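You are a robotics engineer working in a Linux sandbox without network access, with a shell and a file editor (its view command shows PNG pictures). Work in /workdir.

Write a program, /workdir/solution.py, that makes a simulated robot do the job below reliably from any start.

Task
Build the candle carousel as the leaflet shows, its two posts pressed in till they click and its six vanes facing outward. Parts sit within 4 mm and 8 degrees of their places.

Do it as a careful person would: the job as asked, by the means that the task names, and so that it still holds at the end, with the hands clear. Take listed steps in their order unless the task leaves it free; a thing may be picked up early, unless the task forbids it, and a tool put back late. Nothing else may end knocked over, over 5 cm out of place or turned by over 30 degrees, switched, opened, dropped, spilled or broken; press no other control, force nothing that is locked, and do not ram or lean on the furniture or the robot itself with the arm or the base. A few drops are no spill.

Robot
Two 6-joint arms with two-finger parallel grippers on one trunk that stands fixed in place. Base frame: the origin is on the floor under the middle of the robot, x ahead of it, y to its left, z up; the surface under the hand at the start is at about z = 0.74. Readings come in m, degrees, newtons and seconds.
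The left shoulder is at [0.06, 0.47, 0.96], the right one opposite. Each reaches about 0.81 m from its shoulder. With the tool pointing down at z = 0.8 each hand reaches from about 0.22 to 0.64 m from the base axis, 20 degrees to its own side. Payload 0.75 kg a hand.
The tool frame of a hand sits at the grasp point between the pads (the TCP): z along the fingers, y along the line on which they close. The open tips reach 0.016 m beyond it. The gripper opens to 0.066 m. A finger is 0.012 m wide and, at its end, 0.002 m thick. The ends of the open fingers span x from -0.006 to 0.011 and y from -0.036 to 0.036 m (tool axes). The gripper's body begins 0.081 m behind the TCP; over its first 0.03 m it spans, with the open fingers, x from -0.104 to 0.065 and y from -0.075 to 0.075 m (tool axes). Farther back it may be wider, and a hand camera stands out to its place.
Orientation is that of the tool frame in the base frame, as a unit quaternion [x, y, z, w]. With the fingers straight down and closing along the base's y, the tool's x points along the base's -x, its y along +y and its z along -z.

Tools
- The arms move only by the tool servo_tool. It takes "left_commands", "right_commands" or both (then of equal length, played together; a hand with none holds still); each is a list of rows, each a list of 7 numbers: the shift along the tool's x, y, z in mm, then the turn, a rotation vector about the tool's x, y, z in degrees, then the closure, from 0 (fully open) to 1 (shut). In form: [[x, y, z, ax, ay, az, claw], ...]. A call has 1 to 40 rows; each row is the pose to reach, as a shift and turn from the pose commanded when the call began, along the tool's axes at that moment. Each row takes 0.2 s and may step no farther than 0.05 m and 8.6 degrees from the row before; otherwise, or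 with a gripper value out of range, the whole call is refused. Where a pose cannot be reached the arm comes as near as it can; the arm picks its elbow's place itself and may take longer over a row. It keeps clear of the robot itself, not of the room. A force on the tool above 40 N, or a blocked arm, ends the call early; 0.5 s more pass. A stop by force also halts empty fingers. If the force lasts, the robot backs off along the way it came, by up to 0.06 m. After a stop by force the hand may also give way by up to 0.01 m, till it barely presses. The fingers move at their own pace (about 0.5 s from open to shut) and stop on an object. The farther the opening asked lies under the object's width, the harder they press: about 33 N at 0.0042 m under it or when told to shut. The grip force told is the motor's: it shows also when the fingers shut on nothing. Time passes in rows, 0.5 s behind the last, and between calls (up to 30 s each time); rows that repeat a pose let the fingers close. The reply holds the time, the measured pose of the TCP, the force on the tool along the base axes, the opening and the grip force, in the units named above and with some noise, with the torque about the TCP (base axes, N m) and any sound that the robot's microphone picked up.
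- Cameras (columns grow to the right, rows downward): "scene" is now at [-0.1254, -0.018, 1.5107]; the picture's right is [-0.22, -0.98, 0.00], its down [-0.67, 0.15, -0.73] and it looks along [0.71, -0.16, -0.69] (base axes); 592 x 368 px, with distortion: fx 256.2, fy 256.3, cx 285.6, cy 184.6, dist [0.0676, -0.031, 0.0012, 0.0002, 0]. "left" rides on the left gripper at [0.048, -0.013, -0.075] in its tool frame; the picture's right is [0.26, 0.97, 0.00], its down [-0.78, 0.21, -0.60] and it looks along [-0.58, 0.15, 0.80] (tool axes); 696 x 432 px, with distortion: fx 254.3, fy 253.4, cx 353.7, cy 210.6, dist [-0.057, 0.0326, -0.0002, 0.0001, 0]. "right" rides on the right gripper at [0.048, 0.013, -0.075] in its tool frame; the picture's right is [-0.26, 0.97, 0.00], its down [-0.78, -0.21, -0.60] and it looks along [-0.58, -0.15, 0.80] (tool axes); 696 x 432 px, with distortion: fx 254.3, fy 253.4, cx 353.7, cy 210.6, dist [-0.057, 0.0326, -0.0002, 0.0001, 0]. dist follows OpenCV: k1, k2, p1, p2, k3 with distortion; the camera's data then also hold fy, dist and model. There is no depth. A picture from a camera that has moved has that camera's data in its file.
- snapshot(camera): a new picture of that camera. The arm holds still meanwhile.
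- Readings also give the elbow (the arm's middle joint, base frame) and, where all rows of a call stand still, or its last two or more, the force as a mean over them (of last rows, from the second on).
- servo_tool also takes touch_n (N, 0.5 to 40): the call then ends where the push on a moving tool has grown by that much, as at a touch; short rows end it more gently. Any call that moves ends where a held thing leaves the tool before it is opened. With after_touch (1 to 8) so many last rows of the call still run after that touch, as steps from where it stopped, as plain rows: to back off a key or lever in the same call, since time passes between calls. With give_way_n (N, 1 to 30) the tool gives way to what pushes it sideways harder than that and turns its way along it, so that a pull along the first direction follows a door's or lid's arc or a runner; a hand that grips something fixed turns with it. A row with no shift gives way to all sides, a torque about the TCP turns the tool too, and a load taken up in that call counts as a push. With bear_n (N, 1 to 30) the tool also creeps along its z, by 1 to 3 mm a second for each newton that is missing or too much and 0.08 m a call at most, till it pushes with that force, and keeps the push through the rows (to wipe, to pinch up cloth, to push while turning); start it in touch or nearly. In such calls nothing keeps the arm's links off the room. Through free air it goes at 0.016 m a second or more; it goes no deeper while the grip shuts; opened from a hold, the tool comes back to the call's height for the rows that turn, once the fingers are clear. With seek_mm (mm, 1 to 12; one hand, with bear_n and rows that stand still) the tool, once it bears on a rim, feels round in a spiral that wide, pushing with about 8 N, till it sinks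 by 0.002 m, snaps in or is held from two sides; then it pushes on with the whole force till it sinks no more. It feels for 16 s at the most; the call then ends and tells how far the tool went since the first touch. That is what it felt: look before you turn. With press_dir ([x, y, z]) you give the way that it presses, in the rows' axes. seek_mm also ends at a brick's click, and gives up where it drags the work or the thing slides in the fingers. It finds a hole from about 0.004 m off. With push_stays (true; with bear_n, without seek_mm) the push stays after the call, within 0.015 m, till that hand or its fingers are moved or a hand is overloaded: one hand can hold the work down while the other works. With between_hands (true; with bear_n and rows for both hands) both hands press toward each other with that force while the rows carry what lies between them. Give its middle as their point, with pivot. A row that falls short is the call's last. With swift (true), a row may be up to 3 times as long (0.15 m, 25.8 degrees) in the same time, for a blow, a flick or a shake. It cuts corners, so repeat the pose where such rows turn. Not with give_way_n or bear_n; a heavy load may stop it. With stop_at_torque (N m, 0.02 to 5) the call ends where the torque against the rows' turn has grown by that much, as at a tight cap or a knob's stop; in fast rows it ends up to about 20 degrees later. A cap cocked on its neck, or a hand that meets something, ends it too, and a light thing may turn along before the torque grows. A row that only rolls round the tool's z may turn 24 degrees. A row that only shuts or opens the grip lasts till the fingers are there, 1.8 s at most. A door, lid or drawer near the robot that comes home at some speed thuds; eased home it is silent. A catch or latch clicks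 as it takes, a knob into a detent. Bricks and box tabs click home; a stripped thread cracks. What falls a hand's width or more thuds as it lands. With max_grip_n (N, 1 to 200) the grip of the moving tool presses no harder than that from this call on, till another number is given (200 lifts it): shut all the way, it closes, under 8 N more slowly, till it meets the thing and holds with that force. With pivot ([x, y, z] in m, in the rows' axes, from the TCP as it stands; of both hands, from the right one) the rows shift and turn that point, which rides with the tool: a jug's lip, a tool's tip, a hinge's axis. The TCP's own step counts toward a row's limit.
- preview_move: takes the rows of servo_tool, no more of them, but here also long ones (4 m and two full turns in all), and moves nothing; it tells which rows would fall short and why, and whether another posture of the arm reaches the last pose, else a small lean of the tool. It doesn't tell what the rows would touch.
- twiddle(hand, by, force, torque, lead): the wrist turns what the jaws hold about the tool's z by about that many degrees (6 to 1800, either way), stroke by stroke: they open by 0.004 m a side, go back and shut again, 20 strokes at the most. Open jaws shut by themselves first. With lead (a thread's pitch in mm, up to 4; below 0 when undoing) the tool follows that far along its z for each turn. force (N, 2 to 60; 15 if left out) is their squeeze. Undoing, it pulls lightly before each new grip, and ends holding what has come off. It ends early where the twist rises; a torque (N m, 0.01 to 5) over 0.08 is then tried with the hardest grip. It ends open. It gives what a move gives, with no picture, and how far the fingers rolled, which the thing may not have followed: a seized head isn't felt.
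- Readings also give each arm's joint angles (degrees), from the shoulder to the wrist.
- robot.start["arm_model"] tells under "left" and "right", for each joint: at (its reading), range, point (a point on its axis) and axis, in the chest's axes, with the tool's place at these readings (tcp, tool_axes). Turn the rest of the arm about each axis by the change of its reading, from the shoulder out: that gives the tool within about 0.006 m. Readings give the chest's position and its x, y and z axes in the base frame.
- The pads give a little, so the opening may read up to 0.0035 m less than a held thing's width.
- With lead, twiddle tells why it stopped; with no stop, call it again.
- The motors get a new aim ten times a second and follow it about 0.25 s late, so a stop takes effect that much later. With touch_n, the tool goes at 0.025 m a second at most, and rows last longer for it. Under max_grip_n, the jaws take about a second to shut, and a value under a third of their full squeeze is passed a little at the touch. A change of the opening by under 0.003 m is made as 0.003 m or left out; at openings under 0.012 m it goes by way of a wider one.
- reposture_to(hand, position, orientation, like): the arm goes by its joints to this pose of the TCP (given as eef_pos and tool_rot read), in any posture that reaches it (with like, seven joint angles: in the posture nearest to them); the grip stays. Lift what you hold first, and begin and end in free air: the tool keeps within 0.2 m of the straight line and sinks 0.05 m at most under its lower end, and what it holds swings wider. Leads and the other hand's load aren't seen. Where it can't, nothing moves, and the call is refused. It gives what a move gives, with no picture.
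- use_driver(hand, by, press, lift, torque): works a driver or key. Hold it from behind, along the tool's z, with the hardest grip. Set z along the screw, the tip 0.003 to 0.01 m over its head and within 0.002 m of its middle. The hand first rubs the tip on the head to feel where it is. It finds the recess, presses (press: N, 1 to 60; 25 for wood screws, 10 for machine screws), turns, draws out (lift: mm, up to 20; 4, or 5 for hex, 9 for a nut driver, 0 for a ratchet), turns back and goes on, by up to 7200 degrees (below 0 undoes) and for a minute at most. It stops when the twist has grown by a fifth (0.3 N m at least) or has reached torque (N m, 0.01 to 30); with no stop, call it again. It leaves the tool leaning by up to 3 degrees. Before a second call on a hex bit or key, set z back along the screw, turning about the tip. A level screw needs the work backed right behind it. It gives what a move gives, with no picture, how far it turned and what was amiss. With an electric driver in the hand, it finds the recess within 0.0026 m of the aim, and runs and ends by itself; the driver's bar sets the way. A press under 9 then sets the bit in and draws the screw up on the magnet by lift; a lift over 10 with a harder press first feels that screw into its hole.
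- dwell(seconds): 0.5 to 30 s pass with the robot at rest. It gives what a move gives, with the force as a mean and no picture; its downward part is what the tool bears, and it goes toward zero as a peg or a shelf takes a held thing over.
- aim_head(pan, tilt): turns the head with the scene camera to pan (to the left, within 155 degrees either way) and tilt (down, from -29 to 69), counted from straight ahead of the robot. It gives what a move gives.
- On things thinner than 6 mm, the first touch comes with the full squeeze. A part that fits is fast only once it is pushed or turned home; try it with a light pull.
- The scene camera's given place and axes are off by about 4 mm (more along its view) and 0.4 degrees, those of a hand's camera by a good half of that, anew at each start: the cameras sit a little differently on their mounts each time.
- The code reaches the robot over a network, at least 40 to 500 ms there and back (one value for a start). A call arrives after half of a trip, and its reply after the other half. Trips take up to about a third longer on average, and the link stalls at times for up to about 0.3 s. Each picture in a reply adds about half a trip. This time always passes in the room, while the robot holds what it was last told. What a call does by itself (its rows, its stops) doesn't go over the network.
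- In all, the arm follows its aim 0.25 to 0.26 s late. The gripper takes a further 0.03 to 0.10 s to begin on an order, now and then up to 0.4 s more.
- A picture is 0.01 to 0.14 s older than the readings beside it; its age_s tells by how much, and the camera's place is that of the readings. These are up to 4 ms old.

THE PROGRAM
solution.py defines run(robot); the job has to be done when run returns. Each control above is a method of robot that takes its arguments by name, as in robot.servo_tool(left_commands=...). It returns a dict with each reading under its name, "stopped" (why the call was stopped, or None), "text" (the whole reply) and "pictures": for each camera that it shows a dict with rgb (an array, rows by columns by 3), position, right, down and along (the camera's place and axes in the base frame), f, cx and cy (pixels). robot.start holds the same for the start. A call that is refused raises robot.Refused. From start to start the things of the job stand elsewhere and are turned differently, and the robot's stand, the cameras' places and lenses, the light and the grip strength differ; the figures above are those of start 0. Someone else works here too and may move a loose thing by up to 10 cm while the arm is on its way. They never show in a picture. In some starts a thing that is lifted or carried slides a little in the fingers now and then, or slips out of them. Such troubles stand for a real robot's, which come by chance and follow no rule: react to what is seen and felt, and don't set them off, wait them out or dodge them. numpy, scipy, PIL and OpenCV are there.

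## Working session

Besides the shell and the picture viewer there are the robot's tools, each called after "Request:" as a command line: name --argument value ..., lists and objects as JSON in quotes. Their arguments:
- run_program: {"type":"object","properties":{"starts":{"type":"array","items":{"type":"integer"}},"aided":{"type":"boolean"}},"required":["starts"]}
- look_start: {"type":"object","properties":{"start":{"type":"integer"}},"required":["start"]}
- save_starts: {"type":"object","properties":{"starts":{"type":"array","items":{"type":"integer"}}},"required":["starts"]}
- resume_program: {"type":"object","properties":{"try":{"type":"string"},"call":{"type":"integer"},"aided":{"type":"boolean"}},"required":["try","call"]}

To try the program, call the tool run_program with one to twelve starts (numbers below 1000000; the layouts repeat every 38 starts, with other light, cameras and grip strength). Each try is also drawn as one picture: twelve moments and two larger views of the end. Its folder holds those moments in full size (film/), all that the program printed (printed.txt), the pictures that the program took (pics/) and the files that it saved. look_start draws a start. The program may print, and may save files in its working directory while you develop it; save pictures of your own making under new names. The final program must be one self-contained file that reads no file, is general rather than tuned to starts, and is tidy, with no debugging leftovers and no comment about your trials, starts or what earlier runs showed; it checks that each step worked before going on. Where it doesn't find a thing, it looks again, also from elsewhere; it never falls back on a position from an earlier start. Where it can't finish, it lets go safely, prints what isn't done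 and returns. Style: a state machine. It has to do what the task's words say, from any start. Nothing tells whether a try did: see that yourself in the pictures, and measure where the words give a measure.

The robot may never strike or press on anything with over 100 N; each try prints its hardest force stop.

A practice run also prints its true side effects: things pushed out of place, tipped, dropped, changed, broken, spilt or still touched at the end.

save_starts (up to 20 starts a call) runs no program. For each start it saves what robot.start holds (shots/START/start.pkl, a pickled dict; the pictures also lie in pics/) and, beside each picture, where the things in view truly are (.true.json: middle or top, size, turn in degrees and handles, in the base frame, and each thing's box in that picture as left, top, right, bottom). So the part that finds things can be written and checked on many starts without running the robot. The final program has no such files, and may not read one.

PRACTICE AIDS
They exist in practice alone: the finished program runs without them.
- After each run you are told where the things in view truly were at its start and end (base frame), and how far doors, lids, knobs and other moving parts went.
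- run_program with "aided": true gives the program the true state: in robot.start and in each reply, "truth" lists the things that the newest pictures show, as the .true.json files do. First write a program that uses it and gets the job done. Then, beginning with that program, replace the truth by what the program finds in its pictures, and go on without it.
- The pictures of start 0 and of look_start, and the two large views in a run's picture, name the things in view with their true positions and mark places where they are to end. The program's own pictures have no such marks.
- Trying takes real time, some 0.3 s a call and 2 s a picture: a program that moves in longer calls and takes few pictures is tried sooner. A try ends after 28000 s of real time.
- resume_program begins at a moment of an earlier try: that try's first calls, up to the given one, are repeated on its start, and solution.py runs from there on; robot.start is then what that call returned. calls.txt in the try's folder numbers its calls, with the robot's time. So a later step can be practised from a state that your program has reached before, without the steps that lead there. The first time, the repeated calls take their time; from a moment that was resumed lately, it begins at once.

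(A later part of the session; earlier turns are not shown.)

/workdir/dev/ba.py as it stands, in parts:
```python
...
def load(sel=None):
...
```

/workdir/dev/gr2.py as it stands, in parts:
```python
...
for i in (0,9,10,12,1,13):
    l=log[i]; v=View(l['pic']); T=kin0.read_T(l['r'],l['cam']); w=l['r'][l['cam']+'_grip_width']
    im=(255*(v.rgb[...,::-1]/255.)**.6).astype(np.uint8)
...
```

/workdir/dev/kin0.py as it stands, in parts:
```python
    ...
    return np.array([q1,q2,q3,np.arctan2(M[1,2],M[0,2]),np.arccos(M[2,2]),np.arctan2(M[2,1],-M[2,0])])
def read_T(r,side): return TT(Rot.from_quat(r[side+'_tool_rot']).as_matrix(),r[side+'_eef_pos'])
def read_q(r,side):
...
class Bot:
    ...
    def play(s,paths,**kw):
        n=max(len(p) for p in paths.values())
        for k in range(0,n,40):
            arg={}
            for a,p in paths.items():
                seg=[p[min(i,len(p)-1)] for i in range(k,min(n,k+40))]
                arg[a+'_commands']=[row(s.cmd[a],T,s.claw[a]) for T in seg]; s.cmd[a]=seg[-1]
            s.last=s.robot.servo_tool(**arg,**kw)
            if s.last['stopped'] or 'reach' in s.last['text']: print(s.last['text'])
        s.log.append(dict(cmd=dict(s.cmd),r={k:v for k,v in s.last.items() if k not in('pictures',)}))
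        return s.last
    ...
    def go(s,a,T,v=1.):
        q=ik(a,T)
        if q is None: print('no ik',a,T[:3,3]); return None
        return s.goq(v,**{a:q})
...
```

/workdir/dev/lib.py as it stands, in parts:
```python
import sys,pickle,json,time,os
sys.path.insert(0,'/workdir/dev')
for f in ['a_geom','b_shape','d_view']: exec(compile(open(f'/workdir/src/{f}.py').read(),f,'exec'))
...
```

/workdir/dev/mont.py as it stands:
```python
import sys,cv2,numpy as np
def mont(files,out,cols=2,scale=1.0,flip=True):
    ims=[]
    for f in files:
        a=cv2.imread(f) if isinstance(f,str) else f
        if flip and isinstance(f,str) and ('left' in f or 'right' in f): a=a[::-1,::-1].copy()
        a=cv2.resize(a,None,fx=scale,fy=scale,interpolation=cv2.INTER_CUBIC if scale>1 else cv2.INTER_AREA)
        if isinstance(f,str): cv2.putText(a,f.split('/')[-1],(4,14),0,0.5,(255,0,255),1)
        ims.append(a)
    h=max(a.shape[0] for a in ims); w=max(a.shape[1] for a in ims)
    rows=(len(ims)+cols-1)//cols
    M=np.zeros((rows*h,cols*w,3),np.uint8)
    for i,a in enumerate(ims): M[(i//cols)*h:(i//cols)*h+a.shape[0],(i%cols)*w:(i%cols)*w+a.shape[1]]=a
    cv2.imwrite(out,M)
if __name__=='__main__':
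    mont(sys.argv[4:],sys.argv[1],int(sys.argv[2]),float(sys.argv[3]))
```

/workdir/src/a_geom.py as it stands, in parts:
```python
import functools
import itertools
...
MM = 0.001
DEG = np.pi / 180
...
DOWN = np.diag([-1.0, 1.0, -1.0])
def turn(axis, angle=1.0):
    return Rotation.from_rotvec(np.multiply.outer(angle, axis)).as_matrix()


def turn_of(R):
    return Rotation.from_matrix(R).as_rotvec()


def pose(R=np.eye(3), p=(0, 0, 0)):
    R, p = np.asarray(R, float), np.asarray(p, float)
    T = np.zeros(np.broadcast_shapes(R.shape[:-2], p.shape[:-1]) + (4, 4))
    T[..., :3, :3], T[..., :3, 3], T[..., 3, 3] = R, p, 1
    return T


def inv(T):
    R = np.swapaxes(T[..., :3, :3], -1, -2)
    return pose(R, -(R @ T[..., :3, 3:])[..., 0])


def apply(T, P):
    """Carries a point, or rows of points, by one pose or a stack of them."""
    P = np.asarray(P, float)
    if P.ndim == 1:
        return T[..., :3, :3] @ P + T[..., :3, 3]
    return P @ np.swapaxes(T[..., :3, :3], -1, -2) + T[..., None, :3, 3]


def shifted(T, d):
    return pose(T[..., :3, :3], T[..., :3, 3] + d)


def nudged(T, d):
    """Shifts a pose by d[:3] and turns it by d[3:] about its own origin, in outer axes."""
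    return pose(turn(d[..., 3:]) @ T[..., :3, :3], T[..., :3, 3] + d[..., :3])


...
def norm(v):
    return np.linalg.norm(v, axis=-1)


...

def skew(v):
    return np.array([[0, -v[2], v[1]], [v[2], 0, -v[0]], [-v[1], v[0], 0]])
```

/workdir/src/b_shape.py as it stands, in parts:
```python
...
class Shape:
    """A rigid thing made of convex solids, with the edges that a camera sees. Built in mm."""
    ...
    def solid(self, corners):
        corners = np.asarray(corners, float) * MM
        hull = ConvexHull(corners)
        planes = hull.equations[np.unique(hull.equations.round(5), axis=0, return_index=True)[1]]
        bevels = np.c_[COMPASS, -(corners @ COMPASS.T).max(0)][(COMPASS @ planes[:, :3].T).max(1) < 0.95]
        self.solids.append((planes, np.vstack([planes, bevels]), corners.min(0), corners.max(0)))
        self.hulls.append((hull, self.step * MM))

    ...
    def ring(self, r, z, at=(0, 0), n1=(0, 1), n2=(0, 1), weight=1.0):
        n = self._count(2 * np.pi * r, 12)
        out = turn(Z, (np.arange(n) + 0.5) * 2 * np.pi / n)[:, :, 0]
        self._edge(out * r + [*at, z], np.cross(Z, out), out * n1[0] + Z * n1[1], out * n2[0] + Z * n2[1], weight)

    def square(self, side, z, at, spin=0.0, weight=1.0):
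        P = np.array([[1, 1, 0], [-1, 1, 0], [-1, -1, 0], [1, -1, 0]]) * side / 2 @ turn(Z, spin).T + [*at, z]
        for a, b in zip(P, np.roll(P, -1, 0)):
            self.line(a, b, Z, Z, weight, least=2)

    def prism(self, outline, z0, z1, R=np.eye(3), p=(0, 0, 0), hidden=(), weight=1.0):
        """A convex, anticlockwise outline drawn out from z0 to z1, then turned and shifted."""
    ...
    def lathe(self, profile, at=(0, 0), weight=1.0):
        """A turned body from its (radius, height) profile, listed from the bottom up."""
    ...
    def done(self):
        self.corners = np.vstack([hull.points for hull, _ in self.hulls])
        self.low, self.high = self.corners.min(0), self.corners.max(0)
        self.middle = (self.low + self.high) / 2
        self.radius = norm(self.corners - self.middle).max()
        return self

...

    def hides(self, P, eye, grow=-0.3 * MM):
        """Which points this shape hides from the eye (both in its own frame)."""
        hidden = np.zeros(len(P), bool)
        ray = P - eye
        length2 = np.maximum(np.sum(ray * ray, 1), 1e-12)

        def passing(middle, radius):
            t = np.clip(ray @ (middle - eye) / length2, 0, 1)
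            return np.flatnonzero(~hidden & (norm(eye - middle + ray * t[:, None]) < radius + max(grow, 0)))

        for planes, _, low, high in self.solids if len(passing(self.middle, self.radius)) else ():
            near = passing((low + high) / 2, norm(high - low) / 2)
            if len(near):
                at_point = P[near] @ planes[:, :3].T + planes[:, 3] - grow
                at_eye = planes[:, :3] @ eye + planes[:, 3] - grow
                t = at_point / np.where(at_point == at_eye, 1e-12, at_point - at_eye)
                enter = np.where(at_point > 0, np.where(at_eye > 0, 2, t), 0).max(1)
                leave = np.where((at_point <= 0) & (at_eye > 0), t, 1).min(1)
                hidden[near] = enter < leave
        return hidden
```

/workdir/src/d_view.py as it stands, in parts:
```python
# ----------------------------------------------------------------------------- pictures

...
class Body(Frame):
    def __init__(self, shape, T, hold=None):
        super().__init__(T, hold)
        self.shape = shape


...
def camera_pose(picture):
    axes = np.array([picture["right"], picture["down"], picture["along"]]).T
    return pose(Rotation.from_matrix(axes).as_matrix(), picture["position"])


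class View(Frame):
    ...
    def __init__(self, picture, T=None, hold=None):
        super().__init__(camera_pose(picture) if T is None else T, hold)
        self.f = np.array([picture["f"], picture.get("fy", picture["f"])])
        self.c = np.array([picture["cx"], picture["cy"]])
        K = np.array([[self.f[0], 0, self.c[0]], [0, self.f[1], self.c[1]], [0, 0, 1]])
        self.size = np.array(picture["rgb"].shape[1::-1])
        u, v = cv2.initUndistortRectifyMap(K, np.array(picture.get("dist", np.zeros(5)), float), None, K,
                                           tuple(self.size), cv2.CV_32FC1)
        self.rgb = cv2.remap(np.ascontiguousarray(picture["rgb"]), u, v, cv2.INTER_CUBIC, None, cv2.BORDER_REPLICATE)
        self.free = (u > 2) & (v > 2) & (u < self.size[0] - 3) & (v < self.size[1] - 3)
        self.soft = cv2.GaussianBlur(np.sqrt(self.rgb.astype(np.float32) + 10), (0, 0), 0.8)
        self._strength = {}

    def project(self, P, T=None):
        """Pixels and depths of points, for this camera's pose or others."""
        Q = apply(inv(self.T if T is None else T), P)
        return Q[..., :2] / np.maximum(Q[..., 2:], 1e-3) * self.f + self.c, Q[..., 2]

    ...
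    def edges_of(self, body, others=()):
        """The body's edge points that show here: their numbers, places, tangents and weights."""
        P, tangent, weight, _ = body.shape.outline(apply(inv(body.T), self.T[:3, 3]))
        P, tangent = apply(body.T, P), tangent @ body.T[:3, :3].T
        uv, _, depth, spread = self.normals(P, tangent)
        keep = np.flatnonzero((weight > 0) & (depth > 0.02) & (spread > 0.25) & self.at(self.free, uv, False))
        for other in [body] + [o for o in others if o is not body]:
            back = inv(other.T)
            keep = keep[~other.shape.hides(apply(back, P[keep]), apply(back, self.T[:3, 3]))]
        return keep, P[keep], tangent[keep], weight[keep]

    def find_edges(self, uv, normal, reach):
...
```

View /workdir/pics/m.png

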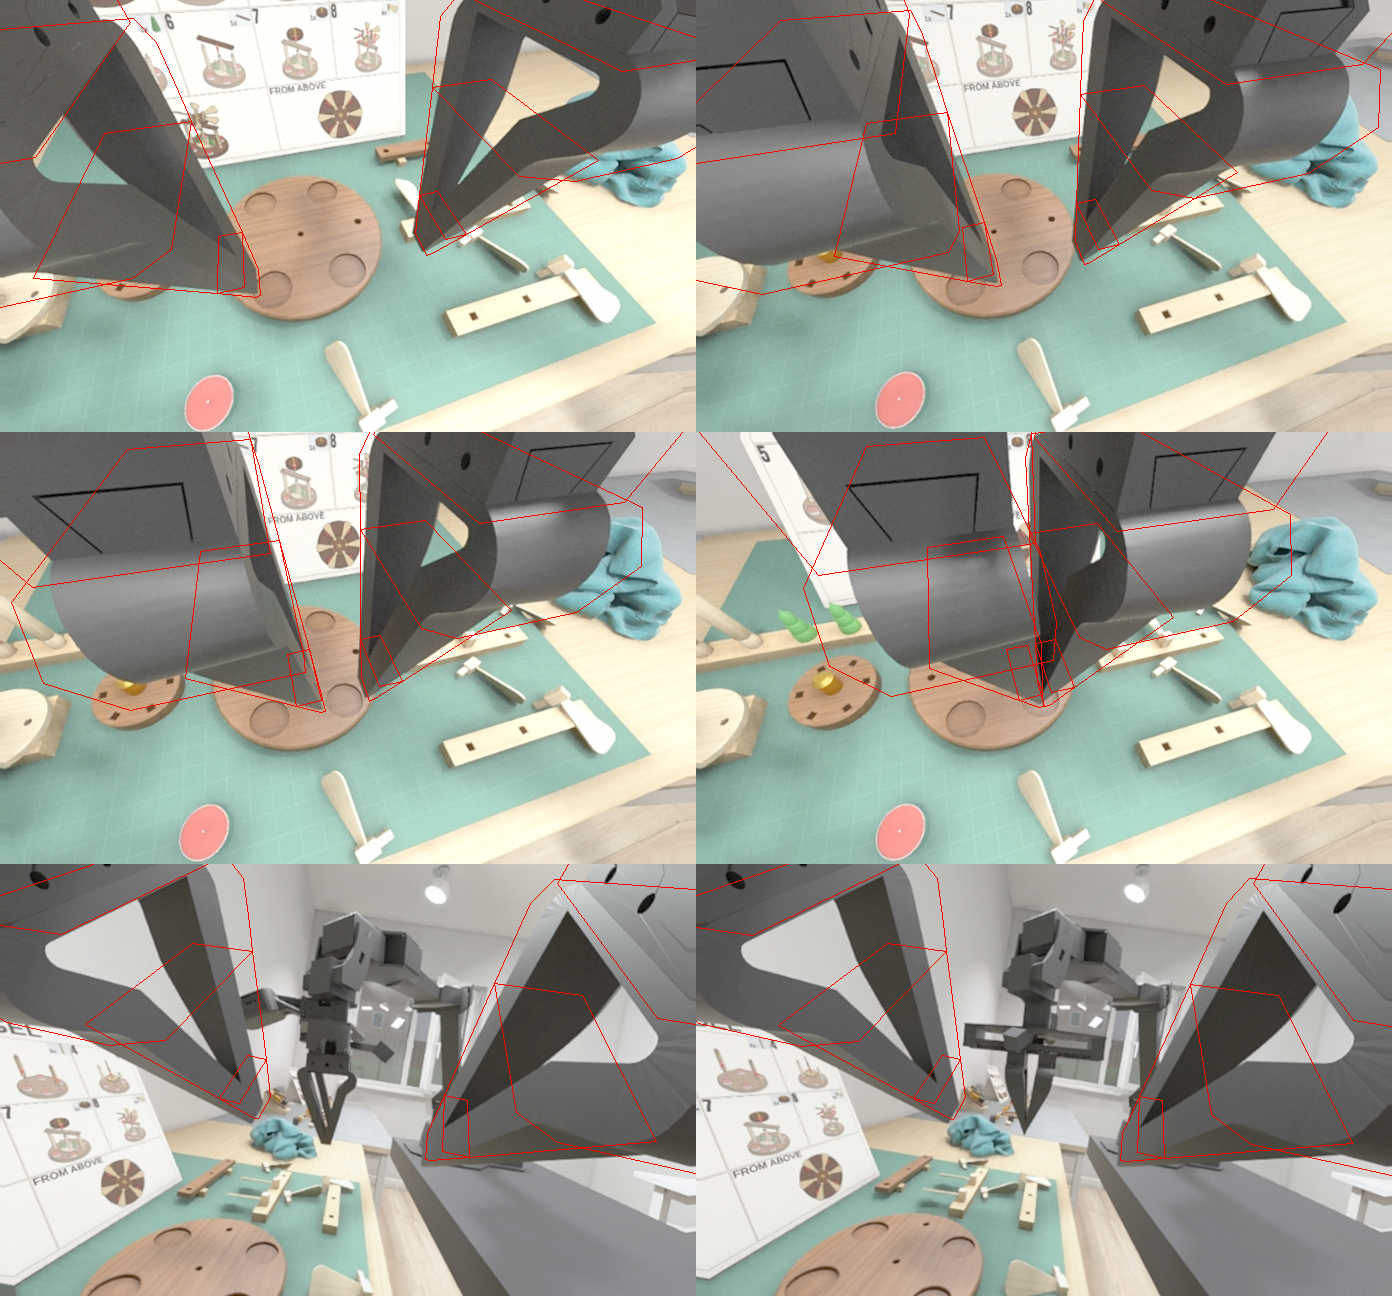

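```bash
cd /workdir; cat > src/c_models.py <<'E'
# ----------------------------------------------------------------------------- the kit
# The world frame lies on the mat under the middle of the base, x toward the leaflet. Sizes in mm.

MAT_HEIGHT = 0.749
MAT = (-200, 359, -350, 350)
MAT_THICK = 9
BASE_TOP = 17
RECESSES = [(x, y) for x in (58.15, -58.15) for y in (40.7, -40.7)]
POST_HOLES = [(0, 72), (0, -72)]
TREE_HOLES = [(29, 0), (-29, 0)]
VANE_RING = 33
HUB_TOP = 15.2
BLADE = turn(X, 25.5 * DEG)
BLADE_HEIGHT = 27


def kit_shape():
    s = Shape(5)
    s.lathe([(0, 0), (96.3, 0), (96.3, BASE_TOP), (0, BASE_TOP)])
    for radius, holes in ((20.2, RECESSES), (3.9, POST_HOLES), (2.9, [(0, 0)])):
        for at in holes:
            s.ring(radius, BASE_TOP, at)
    for x in (-140, -25):
        s.box(x - 12.1, x + 12.1, -305, -125, 0, 15.6)
        for y in (-150, -215, -280):
            s.square(7.2, 15.6, (x, y))
    s.box(84.1, 116.3, 140, 345, 0, 15.5)
    s.box(-35, 25, 250, 330, 0, 17.6)
    for y in (-175, -275):
        s.box(90.3, 130, y - 5.9, y + 5.9, 0, 11.6)
    s.step = 10
    s.box(*MAT, -MAT_THICK, 0)
    s.box(0, 3, -210, 210, 0, 300, R=turn(Y, 30 * DEG), p=(156.9, 0, 5.5))
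    return s.done()


def corners(x0, x1, y0, y1, *heights):
    return list(itertools.product((x0, x1), (y0, y1), heights))


def room_shape():
    """What else the hands keep off: the table, the leaflet's stand and whatever lies beside the mat."""
    s = Shape(50)
    s.solid(corners(-245, 500, -900, 900, -60, -MAT_THICK))
    s.solid(corners(160, 340, -210, 210, 0) + corners(310, 340, -210, 210, 262))
    s.solid(corners(-100, 500, -900, -440, -MAT_THICK, 60))
    return s.done()


def turned_shape(step, *profile):
    s = Shape(step)
    s.lathe([(0, profile[0][1]), *profile, (0, profile[-1][1])])
    return s


def rotor_shape():
    s = turned_shape(4, (2.5, 0), (2.5, 19.1), (43, 19.1), (43, 25.3), (7, 25.3), (7, 99.2), (2.9, 99.2), (2.9, 160))
    for at in TREE_HOLES:
        s.ring(2.9, 25.3, at)
    return s


def bridge_shape():
    s = Shape(4)
    s.box(-12.05, 12.05, -85, 85, 0, 8.8)
    for radius, at in ((3.4, (0, 0)), (4.1, POST_HOLES[0]), (4.1, POST_HOLES[1])):
        s.ring(radius, 8.8, at)
    return s


def hub_shape():
    s = turned_shape(3.5, (42.6, 0), (42.6, HUB_TOP), (9.6, HUB_TOP), (9.6, 33.2), (5.9, 38))
    for spin in np.arange(6) * 60 * DEG:
        s.square(7.3, HUB_TOP, VANE_RING * turn(Z, spin)[:2, 0], spin)
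    return s


def vane_shape():
    s = Shape(2.5)
    s.box(-3.3, 3.3, -3.3, 3.3, 0, 14, hidden=("top",))
    s.box(-5.85, 5.85, -5.85, 5.85, 14, 35.8)
    half = [(5.85, 5.4), (57.2, 18.4), (63.8, 16.7), (68, 10.7)]
    s.prism([(x, -w) for x, w in half] + half[::-1], -1, 1, BLADE, (0, 0, BLADE_HEIGHT), hidden=(7,))
    return s


KIT, ROOM = kit_shape(), room_shape()
SHAPES = {
    "tealight": turned_shape(3, (18.9, 0), (19, 15.7)).done(),
    "post": turned_shape(3, (3.8, 0), (3.8, 11.3), (8, 11.3), (8, 117.7), (3.8, 117.7), (3.8, 129)).done(),
    "rotor": rotor_shape().done(),
    "tree": turned_shape(2.5, (2.6, 0), (2.6, 7.7), (11.7, 7.7), (9.7, 20.7), (7.2, 33.8), (5.9, 42.5), (0.3, 52)).done(),
    "bridge": bridge_shape().done(),
    "hub": hub_shape().done(),
    "vane": vane_shape().done(),
}


# ----------------------------------------------------------------------------- the robot's shape

def finger_shape():
    """The finger on the tool's +y side, shut."""
    cuts = [corners(-3.5, 7.5, 0.2, 2, 16), corners(-10.5, 10.5, 1.4, 9.5, 0), corners(-25.5, 16.5, 4, 26, -35),
            corners(-29, 25, 4.5, 29, -42) + corners(-32, 26, 5, 30, -52) + corners(-28, 21, 5.5, 30, -58),
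            corners(-25, 19, 6, 30, -80)]
    s = Shape(0)
    for s.step, piece in ((2.5, cuts[0] + cuts[1]), (5, cuts[1] + cuts[2]), (10, cuts[2] + cuts[3]),
                          (14, corners(-25, 19, 5.5, 30, -58) + cuts[4])):
        s.solid(piece)
    return s


def mirrored(shape):
    s = Shape(0)
    for hull, step in shape.hulls:
        s.step = step / MM
        s.solid(hull.points * [1, -1, 1] / MM)
    return s


def palm_shape():
    """The rail, the two cameras and the wrist."""
    s = Shape(14)
    s.solid(corners(-34, 20, -77, 77, -78, -106))
    s.solid(corners(15, 64, -27, 27, -69, -93))
    s.solid(corners(-104, -62, -24, 24, -90, -132) + corners(-62, -34, -24, 24, -104, -126))
    s.step = 22
    s.solid(corners(-38, 30, -32, 32, -106, -215))
    return s


FINGERS = finger_shape().done(), mirrored(finger_shape()).done()
PALM = palm_shape().done()
UPPER_ARM = turned_shape(35, (55, 0), (50, 340)).done()
FOREARM = turned_shape(25, (45, -30), (36, 320)).done()


E
cat > src/e_arm.py <<'E'
# ----------------------------------------------------------------------------- arms

SHOULDERS = {"left": np.array([0.06, 0.47, 0.96]), "right": np.array([0.06, -0.47, 0.96])}
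UPPER, BEND, FORE, HAND = np.hypot(0.3, 0.05955), np.arctan2(0.05955, 0.3), 0.3, 0.1997
LIMITS = np.array([[-120, -95, 20, -160, 10, -168], [120, 66, 160, 160, 120, 168]]) * DEG
FULL_OPENING = 0.066
STIFFNESS = np.array([43, 265, 227, 10.4, 37, 10.4])           # N m a radian
FRICTION = np.array([0.13, 1.15, 0.42, 0.42, 0.32, 0.38]) * DEG  # how far a joint's aim leads when it moves
CALIBRATION = np.array([7 * MM] * 3 + [0.6 * DEG] * 3 + [3 * DEG] * 6 + [2 * MM] * 3 + [0.25 * DEG] * 3)
STEADINESS = np.diag([0.3 * MM] * 3 + [0.06 * DEG] * 3) ** 2


def euler(order, *angles):
    return Rotation.from_euler(order, np.stack(angles, -1)).as_matrix()


def links(q):
    """The poses of upper arm, forearm and tool, seen from the shoulder."""
    q = np.moveaxis(q, -1, 0)
    upper, fore = euler("ZY", q[0], q[1] + BEND), euler("ZY", q[0], q[1] + q[2])
    hand = fore @ euler("ZYZ", *q[3:])
    elbow = upper[..., 2] * UPPER
    return pose(upper), pose(fore, elbow), pose(hand, elbow + fore[..., 2] * FORE + hand[..., 2] * HAND)


def joints_for(T):
    """The joint angles that give a tool pose seen from the shoulder; NaN where it is out of reach."""
    x, y, z = np.moveaxis(T[..., :3, 3] - T[..., :3, 2] * HAND, -1, 0)
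    cos = (x * x + y * y + z * z - UPPER ** 2 - FORE ** 2) / (2 * UPPER * FORE)
    bend, swing = np.arccos(np.clip(cos, -1, 1)), np.arctan2(y, x)
    lean = np.arctan2(np.hypot(x, y), z) - np.arctan2(FORE * np.sin(bend), UPPER + FORE * np.cos(bend))
    M = np.swapaxes(euler("ZY", swing, lean + bend), -1, -2) @ T[..., :3, :3]
    q = np.stack([swing, lean - BEND, bend + BEND, np.arctan2(M[..., 1, 2], M[..., 0, 2]),
                  np.arccos(np.clip(M[..., 2, 2], -1, 1)), np.arctan2(M[..., 2, 1], -M[..., 2, 0])], -1)
    return np.where((cos > 1)[..., None], np.nan, q)


def jacobian(q):
    return gap(links(q + 1e-6 * np.eye(6))[2], links(q)[2]).T / 1e-6


def sag(q):
    """How far the joints' aims have to lie beyond their angles to hold the arm's weight."""
    upper, fore, tool = links(q)
    out = [np.sum(v[..., :2] * np.stack([np.cos(q[..., 0]), np.sin(q[..., 0])], -1), -1)
           for v in (upper[..., :3, 2], fore[..., :3, 2], tool[..., :3, 2])]
    lead = np.zeros(np.shape(q)) + np.array([0, 0.55, 0.55, 0, -0.95, 0])
    lead[..., 1] -= 1.4 * out[0] + 0.8 * out[1] + 0.15 * out[2]
    return lead * DEG


def hand_bodies(T, opening):
    fingers = [Body(shape, T @ pose(p=Y * side * opening / 2), halo=1 * MM) for shape, side in zip(FINGERS, (1, -1))]
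    return fingers + [Body(PALM, T, halo=3 * MM)]


class Arm:
    """One arm: where it truly is, as its camera has taught, and how to move it against its friction."""

    def __init__(self, robot, side):
        self.robot, self.side = robot, side
        self.shoulder = pose(p=SHOULDERS[side])
        self.stand = self.shoulder.copy()
        self.errors = np.zeros(18)  # of the stand, the joints' zeros and the camera's mount
        self.doubt = np.diag(CALIBRATION ** 2)
        self.sightings = []
        self.slack = np.zeros(6)    # from -1 to 1: which way each joint's friction is taken up
        self.claw = 0.0
        self.held = None
        self.read(robot.start)
        self.mount = inv(self.reading) @ camera_pose(robot.start["pictures"][side])

    def read(self, reply):
        self.reply = reply
        self.reading = pose(Rotation.from_quat(reply[self.side + "_tool_rot"]).as_matrix(), reply[self.side + "_eef_pos"])
        self.q = joints_for(inv(self.shoulder) @ self.reading)
        self.opening = reply[self.side + "_grip_width"]

    def links(self, q=None, errors=None):
        errors = self.errors if errors is None else errors
        stand = nudged(self.stand, errors[..., :6])
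        return [stand @ T for T in links((self.q if q is None else q) + errors[..., 6:12])]

    def tool(self, q=None):
        return self.links(q)[2]

    def lens(self, errors=None):
        """The camera's pose in the tool frame."""
        return nudged(self.mount, (self.errors if errors is None else errors)[..., 12:])

    def solve(self, T):
        """Joint readings for tool poses in the world; NaN where the joints' ranges forbid them."""
        q = joints_for(inv(nudged(self.stand, self.errors[:6])) @ T) - self.errors[6:12]
        return np.where(np.all((q > LIMITS[0]) & (q < LIMITS[1]), -1, keepdims=True), q, np.nan)

    def bodies(self):
        upper, fore, tool = self.links()
        return hand_bodies(tool, self.opening) + [Body(UPPER_ARM, upper, halo=5 * MM), Body(FOREARM, fore, halo=5 * MM)]

    def camera(self, q):
        """The camera's pose at joint readings q, and how it changes with each of the errors."""
        errors = self.errors + np.vstack([np.zeros(18), 1e-6 * np.eye(18)])
        T = self.links(np.asarray(q)[..., None, :], errors)[2] @ self.lens(errors)
        return T[..., 0, :, :], np.swapaxes(gap(T[..., 1:, :, :], T[..., :1, :, :]), -1, -2) / 1e-6

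    def learn(self, q, T, spread):
        """Fits the errors anew, with one more sighting of the camera's true pose."""
        self.sightings.append((q, T, np.linalg.inv(spread + STEADINESS)))
        q, T, weight = map(np.array, zip(*self.sightings))
        for _ in range(3):
            expected, J = self.camera(q)
            miss = gap(T, expected)
            trust = 1 / (1 + np.einsum("ni,nij,nj->n", miss, weight, miss) / 30 * (len(q) > 5))
            JW = np.swapaxes(J, 1, 2) @ weight * trust[:, None, None]
            self.doubt = np.linalg.inv((JW @ J).sum(0) + np.diag(CALIBRATION ** -2))
            self.errors = self.errors + self.doubt @ (np.einsum("nij,nj->i", JW, miss) - self.errors / CALIBRATION ** 2)

    def send(self, leads, **options):
        """Plays joint aims, the first of which is the present one."""
        aims = [leads[0]]
        for goal in leads[1:]:
            n = 1
            while True:
                steps = np.linspace(aims[-1], goal, n + 1)
                T = links(steps)[2]
                step = gap(T[1:], T[:-1])
                if norm(step[:, :3]).max() < 0.049 and norm(step[:, 3:]).max() < 8.4 * DEG:
                    break
                n += 1
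            aims += list(steps[1:])
        T = links(np.array(aims))[2]
        for first in range(0, len(T) - 1, 40):
            rows = inv(T[first]) @ T[first + 1:first + 41]
            rows = np.c_[rows[:, :3, 3] / MM, turn_of(rows[:, :3, :3]) / DEG, np.full(len(rows), self.claw)]
            self.read(self.robot.servo_tool(**{self.side + "_commands": rows.tolist()}, **options))
            if self.reply["stopped"]:
                break

    def follow(self, path, speed=1.0, boldness=1.0, **options):
        """Moves through joint readings, taking up each joint's friction the way it is to go."""
        path = np.vstack([self.q, path])
        fine = np.vstack([np.linspace(a, b, 8, endpoint=False) for a, b in zip(path, path[1:])] + [path[-1]])
        T = links(fine)[2]
        step = gap(T[1:], T[:-1])
        length = np.r_[0, np.cumsum(np.maximum(norm(step[:, :3]) / 0.044, norm(step[:, 3:]) / (7.6 * DEG)) + 1e-9)]
        pace = np.ones(int(np.ceil(length[-1] / speed)))
        pace = np.r_[0.5, pace, 0.5, 0.2] if len(pace) > 1 else pace
        marks = np.r_[0, np.cumsum(pace)] / pace.sum() * length[-1]
        rows = np.stack([np.interp(marks, length, column) for column in fine.T], 1)
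        slack = [self.slack]
        for change in np.diff(rows, axis=0):
            eager = boldness * np.clip(np.abs(change) / (0.06 * DEG), 0, 1)
            slack.append(slack[-1] + eager * (np.sign(change) - slack[-1]))
        rows, slack = np.vstack([rows[0], rows]), np.vstack([slack[0], slack[1], slack[1:]])
        aims = rows + sag(rows) + slack * FRICTION
        self.send(aims, **options)
        self.slack = np.clip((aims[-1] - self.q - sag(self.q)) / FRICTION, -1, 1)
        moved = (self.q - path[0]) * slack[-1] > 0.2 * DEG
        self.slack = np.where(moved & (np.abs(slack[-1]) > 0.7), np.sign(slack[-1]), self.slack)

    def line(self, T, speed=0.25, **options):
        """Moves the tool straight to a pose; False if the way leads out of reach."""
        start = self.tool()
        way = gap(T, start)
        n = 1 + int(max(norm(way[:3]) / 0.012, norm(way[3:]) / (3 * DEG)))
        path = self.solve(nudged(start, np.outer(np.arange(1, n + 1) / n, way)))
        if np.isnan(path).any() or np.abs(np.diff(np.vstack([self.q, path]), axis=0)).max() > 60 * DEG:
            return False
        self.follow(path, speed, **options)
        return True

    def settle(self, T, within=0.7 * MM, tries=4):
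        for _ in range(tries):
            way = gap(T, self.tool())
            if norm(way[:3]) + 0.04 * norm(way[3:]) < within or not self.line(T, boldness=0.85):
                break

    def grip(self, opening, force=200):
        self.claw = float(np.clip(1 - opening / FULL_OPENING, 0, 1))
        rows = [[0.0] * 6 + [self.claw]] * 2
        self.read(self.robot.servo_tool(**{self.side + "_commands": rows}, max_grip_n=force))


E
python - <<'E'
import re
s=open('/workdir/src/d_view.py').read()
s=s.replace('''    def __init__(self, shape, T, hold=None):
        super().__init__(T, hold)
        self.shape = shape
''','''    """A shape at a pose; it hides what lies behind it or within `halo` of that."""

    def __init__(self, shape, T, hold=None, halo=-0.3 * MM):
        super().__init__(T, hold)
        self.shape, self.halo = shape, halo
''')
s=s.replace('''        self._strength = {}

''','''        self._strength = {}
        self.screens = []  # the robot's own parts as they stood

''',1)
s=s.replace('''        for other in [body] + [o for o in others if o is not body]:
            back = inv(other.T)
            keep = keep[~other.shape.hides(apply(back, P[keep]), apply(back, self.T[:3, 3]))]
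        return keep, P[keep], tangent[keep], weight[keep]
''','''        keep = keep[self.shows(P[keep], [body] + [other for other in others if other is not body])]
        return keep, P[keep], tangent[keep], weight[keep]

    def shows(self, P, others=()):
        """Which points neither the robot nor the other bodies hide."""
        clear = np.ones(len(P), bool)
        for other in (*self.screens, *others):
            back = inv(other.T)
            clear[clear] = ~other.shape.hides(apply(back, P[clear]), apply(back, self.T[:3, 3]), other.halo)
        return clear

    def covered(self, bodies, grow=0):
        """The pixels that bodies cover."""
        mask = np.zeros(self.free.shape, np.uint8)
        for body in bodies:
            for hull, _ in body.shape.hulls:
                Q = apply(inv(self.T) @ body.T, hull.points)
                front, behind = Q[Q[:, 2] > 0.005], Q[Q[:, 2] <= 0.005]
                if len(front):
                    cut = front[:, None] + (behind - front[:, None]) * ((front[:, None, 2:] - 0.005)
                                                                        / (front[:, None, 2:] - behind[:, 2:]))
                    Q = np.vstack([front, cut.reshape(-1, 3)])
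                    cv2.fillConvexPoly(mask, cv2.convexHull((Q[:, :2] / Q[:, 2:] * self.f + self.c).astype(np.int32)), 1)
        return cv2.dilate(mask, np.ones((2 * grow + 1,) * 2)) > 0
''')
s=s.replace("    def hides(self, P, eye, grow=-0.3 * MM):","    def hides(self, P, eye, grow):")
open('/workdir/src/d_view.py','w').write(s)
E
cat > dev/lib2.py <<'E'
import sys,pickle,json,time,os,glob
sys.path.insert(0,'/workdir/dev')
for f in sorted(glob.glob('/workdir/src/[a-y]_*.py')): exec(compile(open(f).read(),f,'exec'))
from mont import mont
np.set_printoptions(precision=2,suppress=True,linewidth=200)
U=np.array([MM]*3+[DEG]*3)
def overlay(v,bodies,others=(),s=2,crop=None,flip=True):
    im=cv2.resize(v.rgb[...,::-1],None,fx=s,fy=s,interpolation=cv2.INTER_CUBIC)
    for b in bodies:
        _,P,t,w=v.edges_of(b,(*bodies,*others))
        for (u,vv),ww in zip((v.project(P)[0]+.5)*s-.5,w): cv2.circle(im,(int(u*16),int(vv*16)),16 if s>1.5 else 10,(255,0,255) if ww>.5 else (255,100,0),-1,cv2.LINE_AA,4)
    if crop is not None:
        c,r=crop; c=np.clip(np.array(c),r,v.size-r); im=im[int((c[1]-r)*s):int((c[1]+r)*s),int((c[0]-r)*s):int((c[0]+r)*s)]
    return im[::-1,::-1].copy() if flip else im
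E
cat > dev/t1.py <<'E'
import time; t0=time.time()
exec(open('dev/lib2.py').read()); print(time.time()-t0)
for k,s in {**SHAPES,'f':FINGERS[0],'p':PALM,'u':UPPER_ARM,'fo':FOREARM}.items(): print(k,len(s.skin),len(s.edges),time.time()-t0)
class R: start=pickle.load(open('shots/0/start.pkl','rb'))
a=Arm(R,'right'); print(a.q/DEG,sag(a.q)/DEG,gap(a.tool(),a.reading)/U); print(a.camera(a.q)[1].shape)
print(sag(np.array([52,53,58,0,69,52])*DEG)/DEG)
E
OMP_NUM_THREADS=1 python dev/t1.py
```

```text
0.4079165458679199
tealight 552 80 0.432481050491333
post 944 58 0.5531480312347412
rotor 1314 194 0.6541941165924072
tree 885 53 0.6836600303649902
bridge 846 236 0.7317924499511719
hub 1570 229 0.8025946617126465
vane 1000 236 0.8286170959472656
f 509 0 0.8399388790130615
p 370 0 0.8497812747955322
u 184 24 0.8702619075775146
fo 236 24 0.9082305431365967
[51.17 13.13 82.1  -0.   85.5  51.06] [ 0.   -0.82  0.55  0.   -0.95  0.  ] [ 0. -0.  0. -0.  0.  0.]
(6, 18)
[ 0.   -1.46  0.55  0.   -0.95  0.  ]
```

```bash
cd /workdir; cat > src/f_plan.py <<'E'
# ----------------------------------------------------------------------------- grasps and room to move

TIP = np.array([2.0, 0, 16]) * MM  # the middle of the fingertips in the tool frame
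BACK_OFF = 0.04
PLAY = 0.011                       # how much wider than a thing the fingers open
TURNS = pose(turn(Z, np.arange(24) * 15 * DEG))
SYMMETRY = dict(tealight=TURNS, post=TURNS, rotor=TURNS, tree=TURNS, hub=TURNS, bridge=TURNS[::12], vane=TURNS[:1])
Grasp = collections.namedtuple("Grasp", "T width cost firm")


def pinches(point, width, tilts, depths, R=np.eye(3), cost=0.0, firm=True, sides=(0,)):
    """Tool poses that close along R's y on a point, leaning from R's -z, with the tips `depths` mm past it."""
    for tilt, depth, side in itertools.product(tilts, depths, sides):
        axes = R @ turn(Y, tilt * DEG) @ turn(Z, side * DEG) @ DOWN
        T = pose(axes, np.array(point) * MM - axes @ (TIP - Z * depth * MM))
        yield Grasp(T, width * MM, cost + 0.15 * (max(depths) - depth) + 0.3 * abs(tilt) / 90, firm)


def grasps_of(kind):
    slight, steep, any_way = np.arange(-50, 51, 10), np.arange(-60, 61, 15), np.arange(-180, 180, 20)
    across, both = turn(Z, 90 * DEG), (0, 180)
    if kind == "tealight":
        found = [*pinches((0, 0, 10), 38, slight, (1, 3)),
                 *pinches((0, 0, 6), 38, 180 + slight, (2,), firm=False)]
    elif kind == "post":
        found = [g for z in (35, 60, 85, 105) for g in pinches((0, 0, z), 16, any_way, (6,))]
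    elif kind == "rotor":
        found = [g for z in (50, 85) for g in pinches((0, 0, z), 14, any_way, (6,))]
    elif kind == "tree":
        found = [*pinches((0, 0, 24), 19, any_way, (5,)), *pinches((0, 0, 12), 23, any_way, (2,), cost=0.5)]
    elif kind == "bridge":
        found = [g for y in (-50, -25, 0, 25, 50)
                 for g in pinches((0, y, 4.4), 24, steep, (2,), across, abs(y) / 50, sides=both)]
    elif kind == "hub":
        found = [*pinches((0, 0, 24), 19.2, np.arange(-70, 71, 10), (5,)),
                 *pinches((34, 0, 7.6), 15.2, (60, 90, 120), (4,), turn(X, 90 * DEG), 1.0, False, both)]
    else:
        found = [*pinches((0, 0, 28), 11.7, slight, (5,), sides=both),
                 *pinches((0, 0, 24), 11.7, any_way[np.abs(any_way) > 50], (4,), cost=0.5, firm=False, sides=both)]
        for x in (32, 50):
            found += pinches((x, 0, BLADE_HEIGHT), 2, any_way, (3,), BLADE @ turn(X, 90 * DEG), 0.5, False, both)
    return Grasp(*map(np.array, zip(*found)))


GRASPS = {kind: grasps_of(kind) for kind in SHAPES}


def clearance(shape, T, obstacles, far):
    """For each pose of a shape, how far it stays from the obstacles, up to `far`."""
    least = np.full(len(T), far)
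    for body in obstacles:
        local = inv(body.T) @ T
        near = np.flatnonzero(body.shape.distance(apply(local, shape.middle), shape.radius + far) < shape.radius + far)
        for some in np.array_split(near, 1 + len(near) // 100) if len(near) else ():
            distance = body.shape.distance(apply(local[some], shape.skin).reshape(-1, 3), far)
            least[some] = np.minimum(least[some], distance.reshape(len(some), -1).min(1))
    return least


def hand_room(T, opening, obstacles, far):
    apart = np.multiply.outer(opening * np.ones(len(T)) / 2, Y)
    room = clearance(PALM, T, obstacles, far + 5 * MM) - 5 * MM
    for shape, side in zip(FINGERS, (1, -1)):
        on = room > 0
        room[on] = np.minimum(room[on], clearance(shape, T[on] @ pose(p=side * apart[on]), obstacles, far))
    return room


def arm_room(arm, q, opening, obstacles, far, load=None):
    """How far the arm, and a part that it holds, stay from the obstacles at each posture."""
    upper, fore, tool = arm.links(q)
    room = hand_room(tool, opening, obstacles, far)
    for shape, T in [(FOREARM, fore), (UPPER_ARM, upper)] + ([(load.shape, tool @ load.grasp)] if load else []):
        on = room > 0
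        room[on] = np.minimum(room[on], clearance(shape, T[on], obstacles, far))
    return room


def strain(q):
    """How awkward postures are: stretched, with the wrist straight or twisted, or near a joint's end."""
    q = q / DEG
    cost = (np.maximum(42 - q[..., 2], 0) / 14) ** 2 + (np.maximum(32 - q[..., 4], 0) / 12) ** 2
    cost += (q[..., 3] / 90) ** 2 + (q[..., 5] / 200) ** 2 + (np.maximum(np.abs(q[..., 5]) - 145, 0) / 15) ** 2
    return np.nan_to_num(cost + (np.maximum(q[..., 4] - 105, 0) / 10) ** 2, nan=np.inf)


def backed(T, by=BACK_OFF):
    return T @ pose(p=-Z * by)


def reaching(arm, shape, places, grasps, rise, obstacles):
    """The cost of each grasp (rows) on a part at each place (columns).

    The hand has to get there open, straight along its fingers, and to move the part by `rise`.
    """
    T = places[None] @ grasps.T[:, None]
    q = arm.solve(np.stack([T, backed(T, BACK_OFF / 2), backed(T), shifted(T, rise)], 2))
    cost = strain(q).max(2) + 0.5 * strain(q[:, :, 0])
    cost[~(np.abs(q - q[:, :, :1]).max((2, 3)) < 50 * DEG)] = np.inf
    opening = np.broadcast_to(grasps.width[:, None] + PLAY, cost.shape)
    cost[hand_room(grasps.T, opening[:, 0], [Body(shape, np.eye(4))], 2 * MM) < 0.5 * MM] = np.inf
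    for stage, least in enumerate((0.6 * MM, 2 * MM, 5 * MM, 2 * MM)):
        on = np.isfinite(cost)
        room = arm_room(arm, q[:, :, stage][on], opening[on], obstacles, least + 4 * MM)
        cost[on] += np.where(room > least, ((least + 4 * MM - room) / (4 * MM)) ** 2, np.inf)
    return cost


def route(arm, goal, obstacles, margin=0.015):
    """Joint postures that lead the arm clear of the obstacles to a goal, or None."""
    chance = np.random.default_rng(0)
    at_ends = arm_room(arm, np.array([arm.q, goal]), arm.opening, obstacles, margin, arm.held)
    ends = arm.tool(np.array([arm.q, goal]))[:, :3, 3]

    def clear(a, b):
        q = np.linspace(a, b, 2 + int(np.abs(b - a) @ [0.6, 0.6, 0.45, 0.2, 0.2, 0.12] / 0.014))[1:]
        from_ends = norm(arm.tool(q)[:, None, :3, 3] - ends)
        needed = np.minimum((0.8 * at_ends - 1 * MM + 0.1 * from_ends).min(1), 0.9 * margin)
        return all(np.all(arm_room(arm, q[k::4], arm.opening, obstacles, margin, arm.held) > needed[k::4])
                   for k in range(min(4, len(q))))

    if clear(arm.q, goal):
        return [goal]
    for attempt in range(120):
        lifts = np.outer(chance.uniform(0.3, 1, 2) * min(12 + 4 * attempt, 55), [0, -1, 0.4, 0, 0.3, 0])
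        stray = chance.normal(size=(2, 6)) * np.array([0.3, 0.3, 0.4, 0.3, 0.4, 0.3]) * min(attempt, 60)
        first, second = np.clip(np.array([arm.q, goal]) + (lifts + stray) * DEG, *LIMITS)
        if clear(second, goal) and clear(arm.q, first) and clear(first, second):
            return next(path for path in ([first, goal], [second, goal], [first, second, goal])
                        if len(path) == 3 or clear(arm.q, path[0]) and clear(path[0], goal))
    return None


def facing(point, distances, elevations, step=20):
    """Tool poses from which the hand's camera sees a point beyond the fingertips."""
    grid = itertools.product(np.arange(0, 360, step), elevations, (0, 45, -45, 90, -90, 180), distances)
    azimuth, elevation, roll, distance = np.array(list(grid), float).T
    R = euler("ZYZ", azimuth * DEG, (elevation - 90) * DEG, roll * DEG) @ DOWN
    return pose(R, point - (R @ np.c_[0.02 + 0 * distance, 0 * distance, distance][..., None])[..., 0])


E
sed -i 's/^import functools/import collections\nimport functools/' src/a_geom.py
cat > dev/t2.py <<'E'
exec(open('dev/lib2.py').read())
class R: start=pickle.load(open('shots/0/start.pkl','rb'))
O=[Body(KIT,np.eye(4)),Body(ROOM,np.eye(4))]
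def P(x,y,z,a=0): return pose(turn(Z,a*DEG),np.array([x,y,z])*MM)
for by in (-.158,-.108,-.058,.042):
  print('base y',by)
  arms=[Arm(R,s) for s in SHOULDERS]
  for a in arms: a.stand=pose(p=(-.48,-by,-.749))@a.shoulder
  B=lambda k,T: Body(SHAPES[k],T)
  tl=[B('tealight',P(*r,13)) for r in RECESSES]; po=[B('post',P(*h,5.7)) for h in POST_HOLES]; ro=B('rotor',P(0,0,3)); br=B('bridge',P(0,0,123.4)); hub=B('hub',P(0,0,150))
  def show(name,kind,Ts,rise,obs):
    t=time.time(); s=''
    for a in arms:
        g=GRASPS[kind]
        for T in Ts:
            c=reaching(a,SHAPES[kind],T@SYMMETRY[kind],g,Z*rise*MM,O+obs)[g.firm]+g.cost[g.firm][:,None]; s+=f' {a.side[0]}:{c.min():.1f}/{np.isfinite(c).any(1).sum()}'
    print('  ',name,s,f'{time.time()-t:.1f}s')
  show('tl','tealight',[b.T for b in tl],15,[])
  show('post pick','post',[P(100,320,4),P(100,270,4)],25,[])
  show('post','post',[b.T for b in po],25,tl)
  show('rotor','rotor',[ro.T],30,tl+po)
  show('tree pick','tree',[P(100,215,9),P(100,165,9)],20,[])
  show('tree','tree',[P(-29,0,20.6),P(29,0,20.6)],20,tl+po+[ro])
  show('bridge','bridge',[P(110,-225,12),br.T],50,[])
  show('hub','hub',[hub.T],25,po+[br])
  for ph in (0,20,40):
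    V=[B('vane',hub.T@P(0,0,0,ph+60*k)@P(33,0,1.2)) for k in range(6)]; s=''
    for a in arms:
      s+=' '+a.side[0]+':'
      for v in V:
        g=GRASPS['vane']; c=reaching(a,v.shape,v.T[None],g,Z*.025,O+[hub,br]+[w for w in V if w is not v])[g.firm]+g.cost[g.firm][:,None]; s+=f' {c.min():.1f}'
    print('   vane',ph,s)
E
OMP_NUM_THREADS=1 python dev/t2.py
```

```text
base y -0.158Traceback (most recent call last):
  File "/workdir/dev/t2.py", line 18, in <module>
    show('tl','tealight',[b.T for b in tl],15,[])
    ~~~~^^^^^^^^^^^^^^^^^^^^^^^^^^^^^^^^^^^^^^^^^
  File "/workdir/dev/t2.py", line 16, in show
    c=reaching(a,SHAPES[kind],T@SYMMETRY[kind],g,Z*rise*MM,O+obs)[g.firm]+g.cost[g.firm][:,None]; s+=f' {a.side[0]}:{c.min():.1f}/{np.isfinite(c).any(1).sum()}'
      ~~~~~~~~^^^^^^^^^^^^^^^^^^^^^^^^^^^^^^^^^^^^^^^^^^^^^^^^^^^
  File "/workdir/src/f_plan.py", line 97, in reaching
    q = arm.solve(np.stack([T, backed(T, BACK_OFF / 2), backed(T), shifted(T, rise)], 2))
  File "/workdir/src/e_arm.py", line 93, in solve
    q = joints_for(inv(nudged(self.stand, self.errors[:6])) @ T) - self.errors[6:12]
        ~~~~~~~~~~^^^^^^^^^^^^^^^^^^^^^^^^^^^^^^^^^^^^^^^^^^^^^^
  File "/workdir/src/e_arm.py", line 32, in joints_for
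    M = np.swapaxes(euler("ZY", swing, lean + bend), -1, -2) @ T[..., :3, :3]
                    ~~~~~^^^^^^^^^^^^^^^^^^^^^^^^^^
  File "/workdir/src/e_arm.py", line 14, in euler
    return Rotation.from_euler(order, np.stack(angles, -1)).as_matrix()
           ~~~~~~~~~~~~~~~~~~~^^^^^^^^^^^^^^^^^^^^^^^^^^^^^
  File "scipy/spatial/transform/_rotation.pyx", line 1428, in scipy.spatial.transform._rotation.Rotation.from_euler
  File "scipy/spatial/transform/_rotation.pyx", line 541, in scipy.spatial.transform._rotation._format_angles
ValueError: Expected `angles` to be at most 2-dimensional with width equal to number of axes specified, got (33, 24, 4, 2) for shape
```

```bash
cd /workdir; python - <<'E'
s=open('src/a_geom.py').read()
s=s.replace('''    return Rotation.from_rotvec(np.multiply.outer(angle, axis)).as_matrix()
''','''    vector = np.multiply.outer(angle, axis)
    return Rotation.from_rotvec(vector.reshape(-1, 3)).as_matrix().reshape(*vector.shape, 3)
''')
s=s.replace('''    return Rotation.from_matrix(R).as_rotvec()
''','''    return Rotation.from_matrix(R.reshape(-1, 3, 3)).as_rotvec().reshape(R.shape[:-1])


def euler(order, *angles):
    return functools.reduce(np.matmul, (turn(np.eye(3)["XYZ".index(k)], a) for k, a in zip(order, angles)))
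''')
s=s[:s.index('def skew')]
open('src/a_geom.py','w').write(s)
s=open('src/e_arm.py').read()
s=s.replace('''def euler(order, *angles):
    return Rotation.from_euler(order, np.stack(angles, -1)).as_matrix()


''','')
open('src/e_arm.py','w').write(s)
E
OMP_NUM_THREADS=1 python dev/t2.py
```

```text
base y -0.158
   tl  l:inf/0 l:inf/0 l:0.7/8 l:inf/0 r:0.4/18 r:0.2/18 r:0.2/18 r:0.2/18 0.8s
   post pick  l:0.1/30 l:0.1/29 r:inf/0 r:inf/0 0.1s
   post  l:0.2/20 l:inf/0 r:0.0/31 r:0.0/31 0.2s
   rotor  l:4.9/2 r:0.0/15 0.1s
   tree pick  l:0.5/4 l:0.4/3 r:inf/0 r:0.3/3 0.1s
   tree  l:4.8/1 l:inf/0 r:0.3/4 r:1.6/1 0.1s
   bridge  l:inf/0 l:2.3/8 r:0.2/52 r:0.1/84 0.1s
   hub  l:1.0/3 r:0.0/14 0.0s
   vane 0  l: inf inf 0.3 inf inf inf r: 0.2 0.1 0.2 0.1 0.1 0.3
   vane 20  l: inf inf 0.4 inf inf inf r: 0.1 0.2 0.3 0.1 0.1 0.2
   vane 40  l: inf 1.4 inf inf inf inf r: 0.1 0.1 0.2 0.0 0.2 0.1
base y -0.108
   tl  l:1.1/4 l:inf/0 l:0.5/12 l:1.1/4 r:0.5/16 r:0.2/18 r:0.2/18 r:0.2/18 0.7s
   post pick  l:0.0/34 l:0.1/29 r:inf/0 r:inf/0 0.1s
   post  l:0.2/27 l:inf/0 r:0.1/27 r:0.0/31 0.2s
   rotor  l:0.7/7 r:0.0/15 0.1s
   tree pick  l:0.1/9 l:0.5/4 r:inf/0 r:inf/0 0.1s
   tree  l:0.4/3 l:inf/0 r:0.3/4 r:1.4/1 0.2s
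   bridge  l:inf/0 l:1.3/22 r:0.2/52 r:0.1/84 0.2s
   hub  l:0.3/7 r:0.0/14 0.1s
   vane 0  l: inf inf 0.1 inf inf inf r: 0.2 0.2 0.6 0.1 0.1 0.3
   vane 20  l: inf inf 0.2 inf inf inf r: 0.2 0.2 0.4 0.1 0.1 0.7
   vane 40  l: inf 0.4 0.7 inf inf inf r: 0.2 0.4 0.2 0.0 0.2 0.4
base y -0.058
   tl  l:0.7/8 l:inf/0 l:0.4/16 l:0.7/8 r:0.5/12 r:0.4/16 r:0.2/18 r:0.2/18 0.9s
   post pick  l:0.0/34 l:0.0/33 r:inf/0 r:inf/0 0.2s
   post  l:0.1/27 l:1.3/9 r:0.1/25 r:0.0/31 0.3s
   rotor  l:0.4/9 r:0.1/15 0.1s
   tree pick  l:0.1/9 l:0.1/9 r:inf/0 r:inf/0 0.2s
   tree  l:0.5/3 l:inf/0 r:0.3/4 r:1.4/1 0.2s
   bridge  l:inf/0 l:0.7/38 r:0.2/52 r:0.2/78 0.2s
   hub  l:0.2/9 r:0.1/13 0.1s
   vane 0  l: inf inf 0.1 0.9 inf inf r: 1.2 0.7 inf 0.1 0.0 1.0
   vane 20  l: inf 0.9 0.1 inf inf inf r: 0.7 0.9 inf 0.1 0.1 inf
   vane 40  l: inf 0.2 0.3 inf inf inf r: 0.7 2.0 0.3 0.0 0.3 inf
base y 0.042
   tl  l:0.4/16 l:0.7/8 l:0.2/18 l:0.4/18 r:3.8/1 r:0.7/8 r:0.6/12 r:0.4/18 0.9s
   post pick  l:0.0/34 l:0.0/33 r:inf/0 r:inf/0 0.2s
   post  l:0.0/31 l:0.1/25 r:0.2/18 r:0.1/27 0.3s
   rotor  l:0.1/13 r:0.4/11 0.1s
   tree pick  l:0.0/11 l:0.1/11 r:inf/0 r:inf/0 0.2s
   tree  l:0.3/4 l:1.3/1 r:0.7/3 r:inf/0 0.2s
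   bridge  l:inf/0 l:0.2/72 r:0.3/46 r:0.7/44 0.1s
   hub  l:0.1/13 r:0.1/9 0.1s
   vane 0  l: inf 1.4 0.0 0.2 inf 1.2 r: inf inf inf 0.8 0.1 inf
   vane 20  l: inf 0.3 0.0 0.5 inf 1.1 r: inf inf inf 0.2 0.2 inf
   vane 40  l: inf 0.1 0.1 inf 2.2 1.5 r: inf inf inf 0.1 0.6 inf
```

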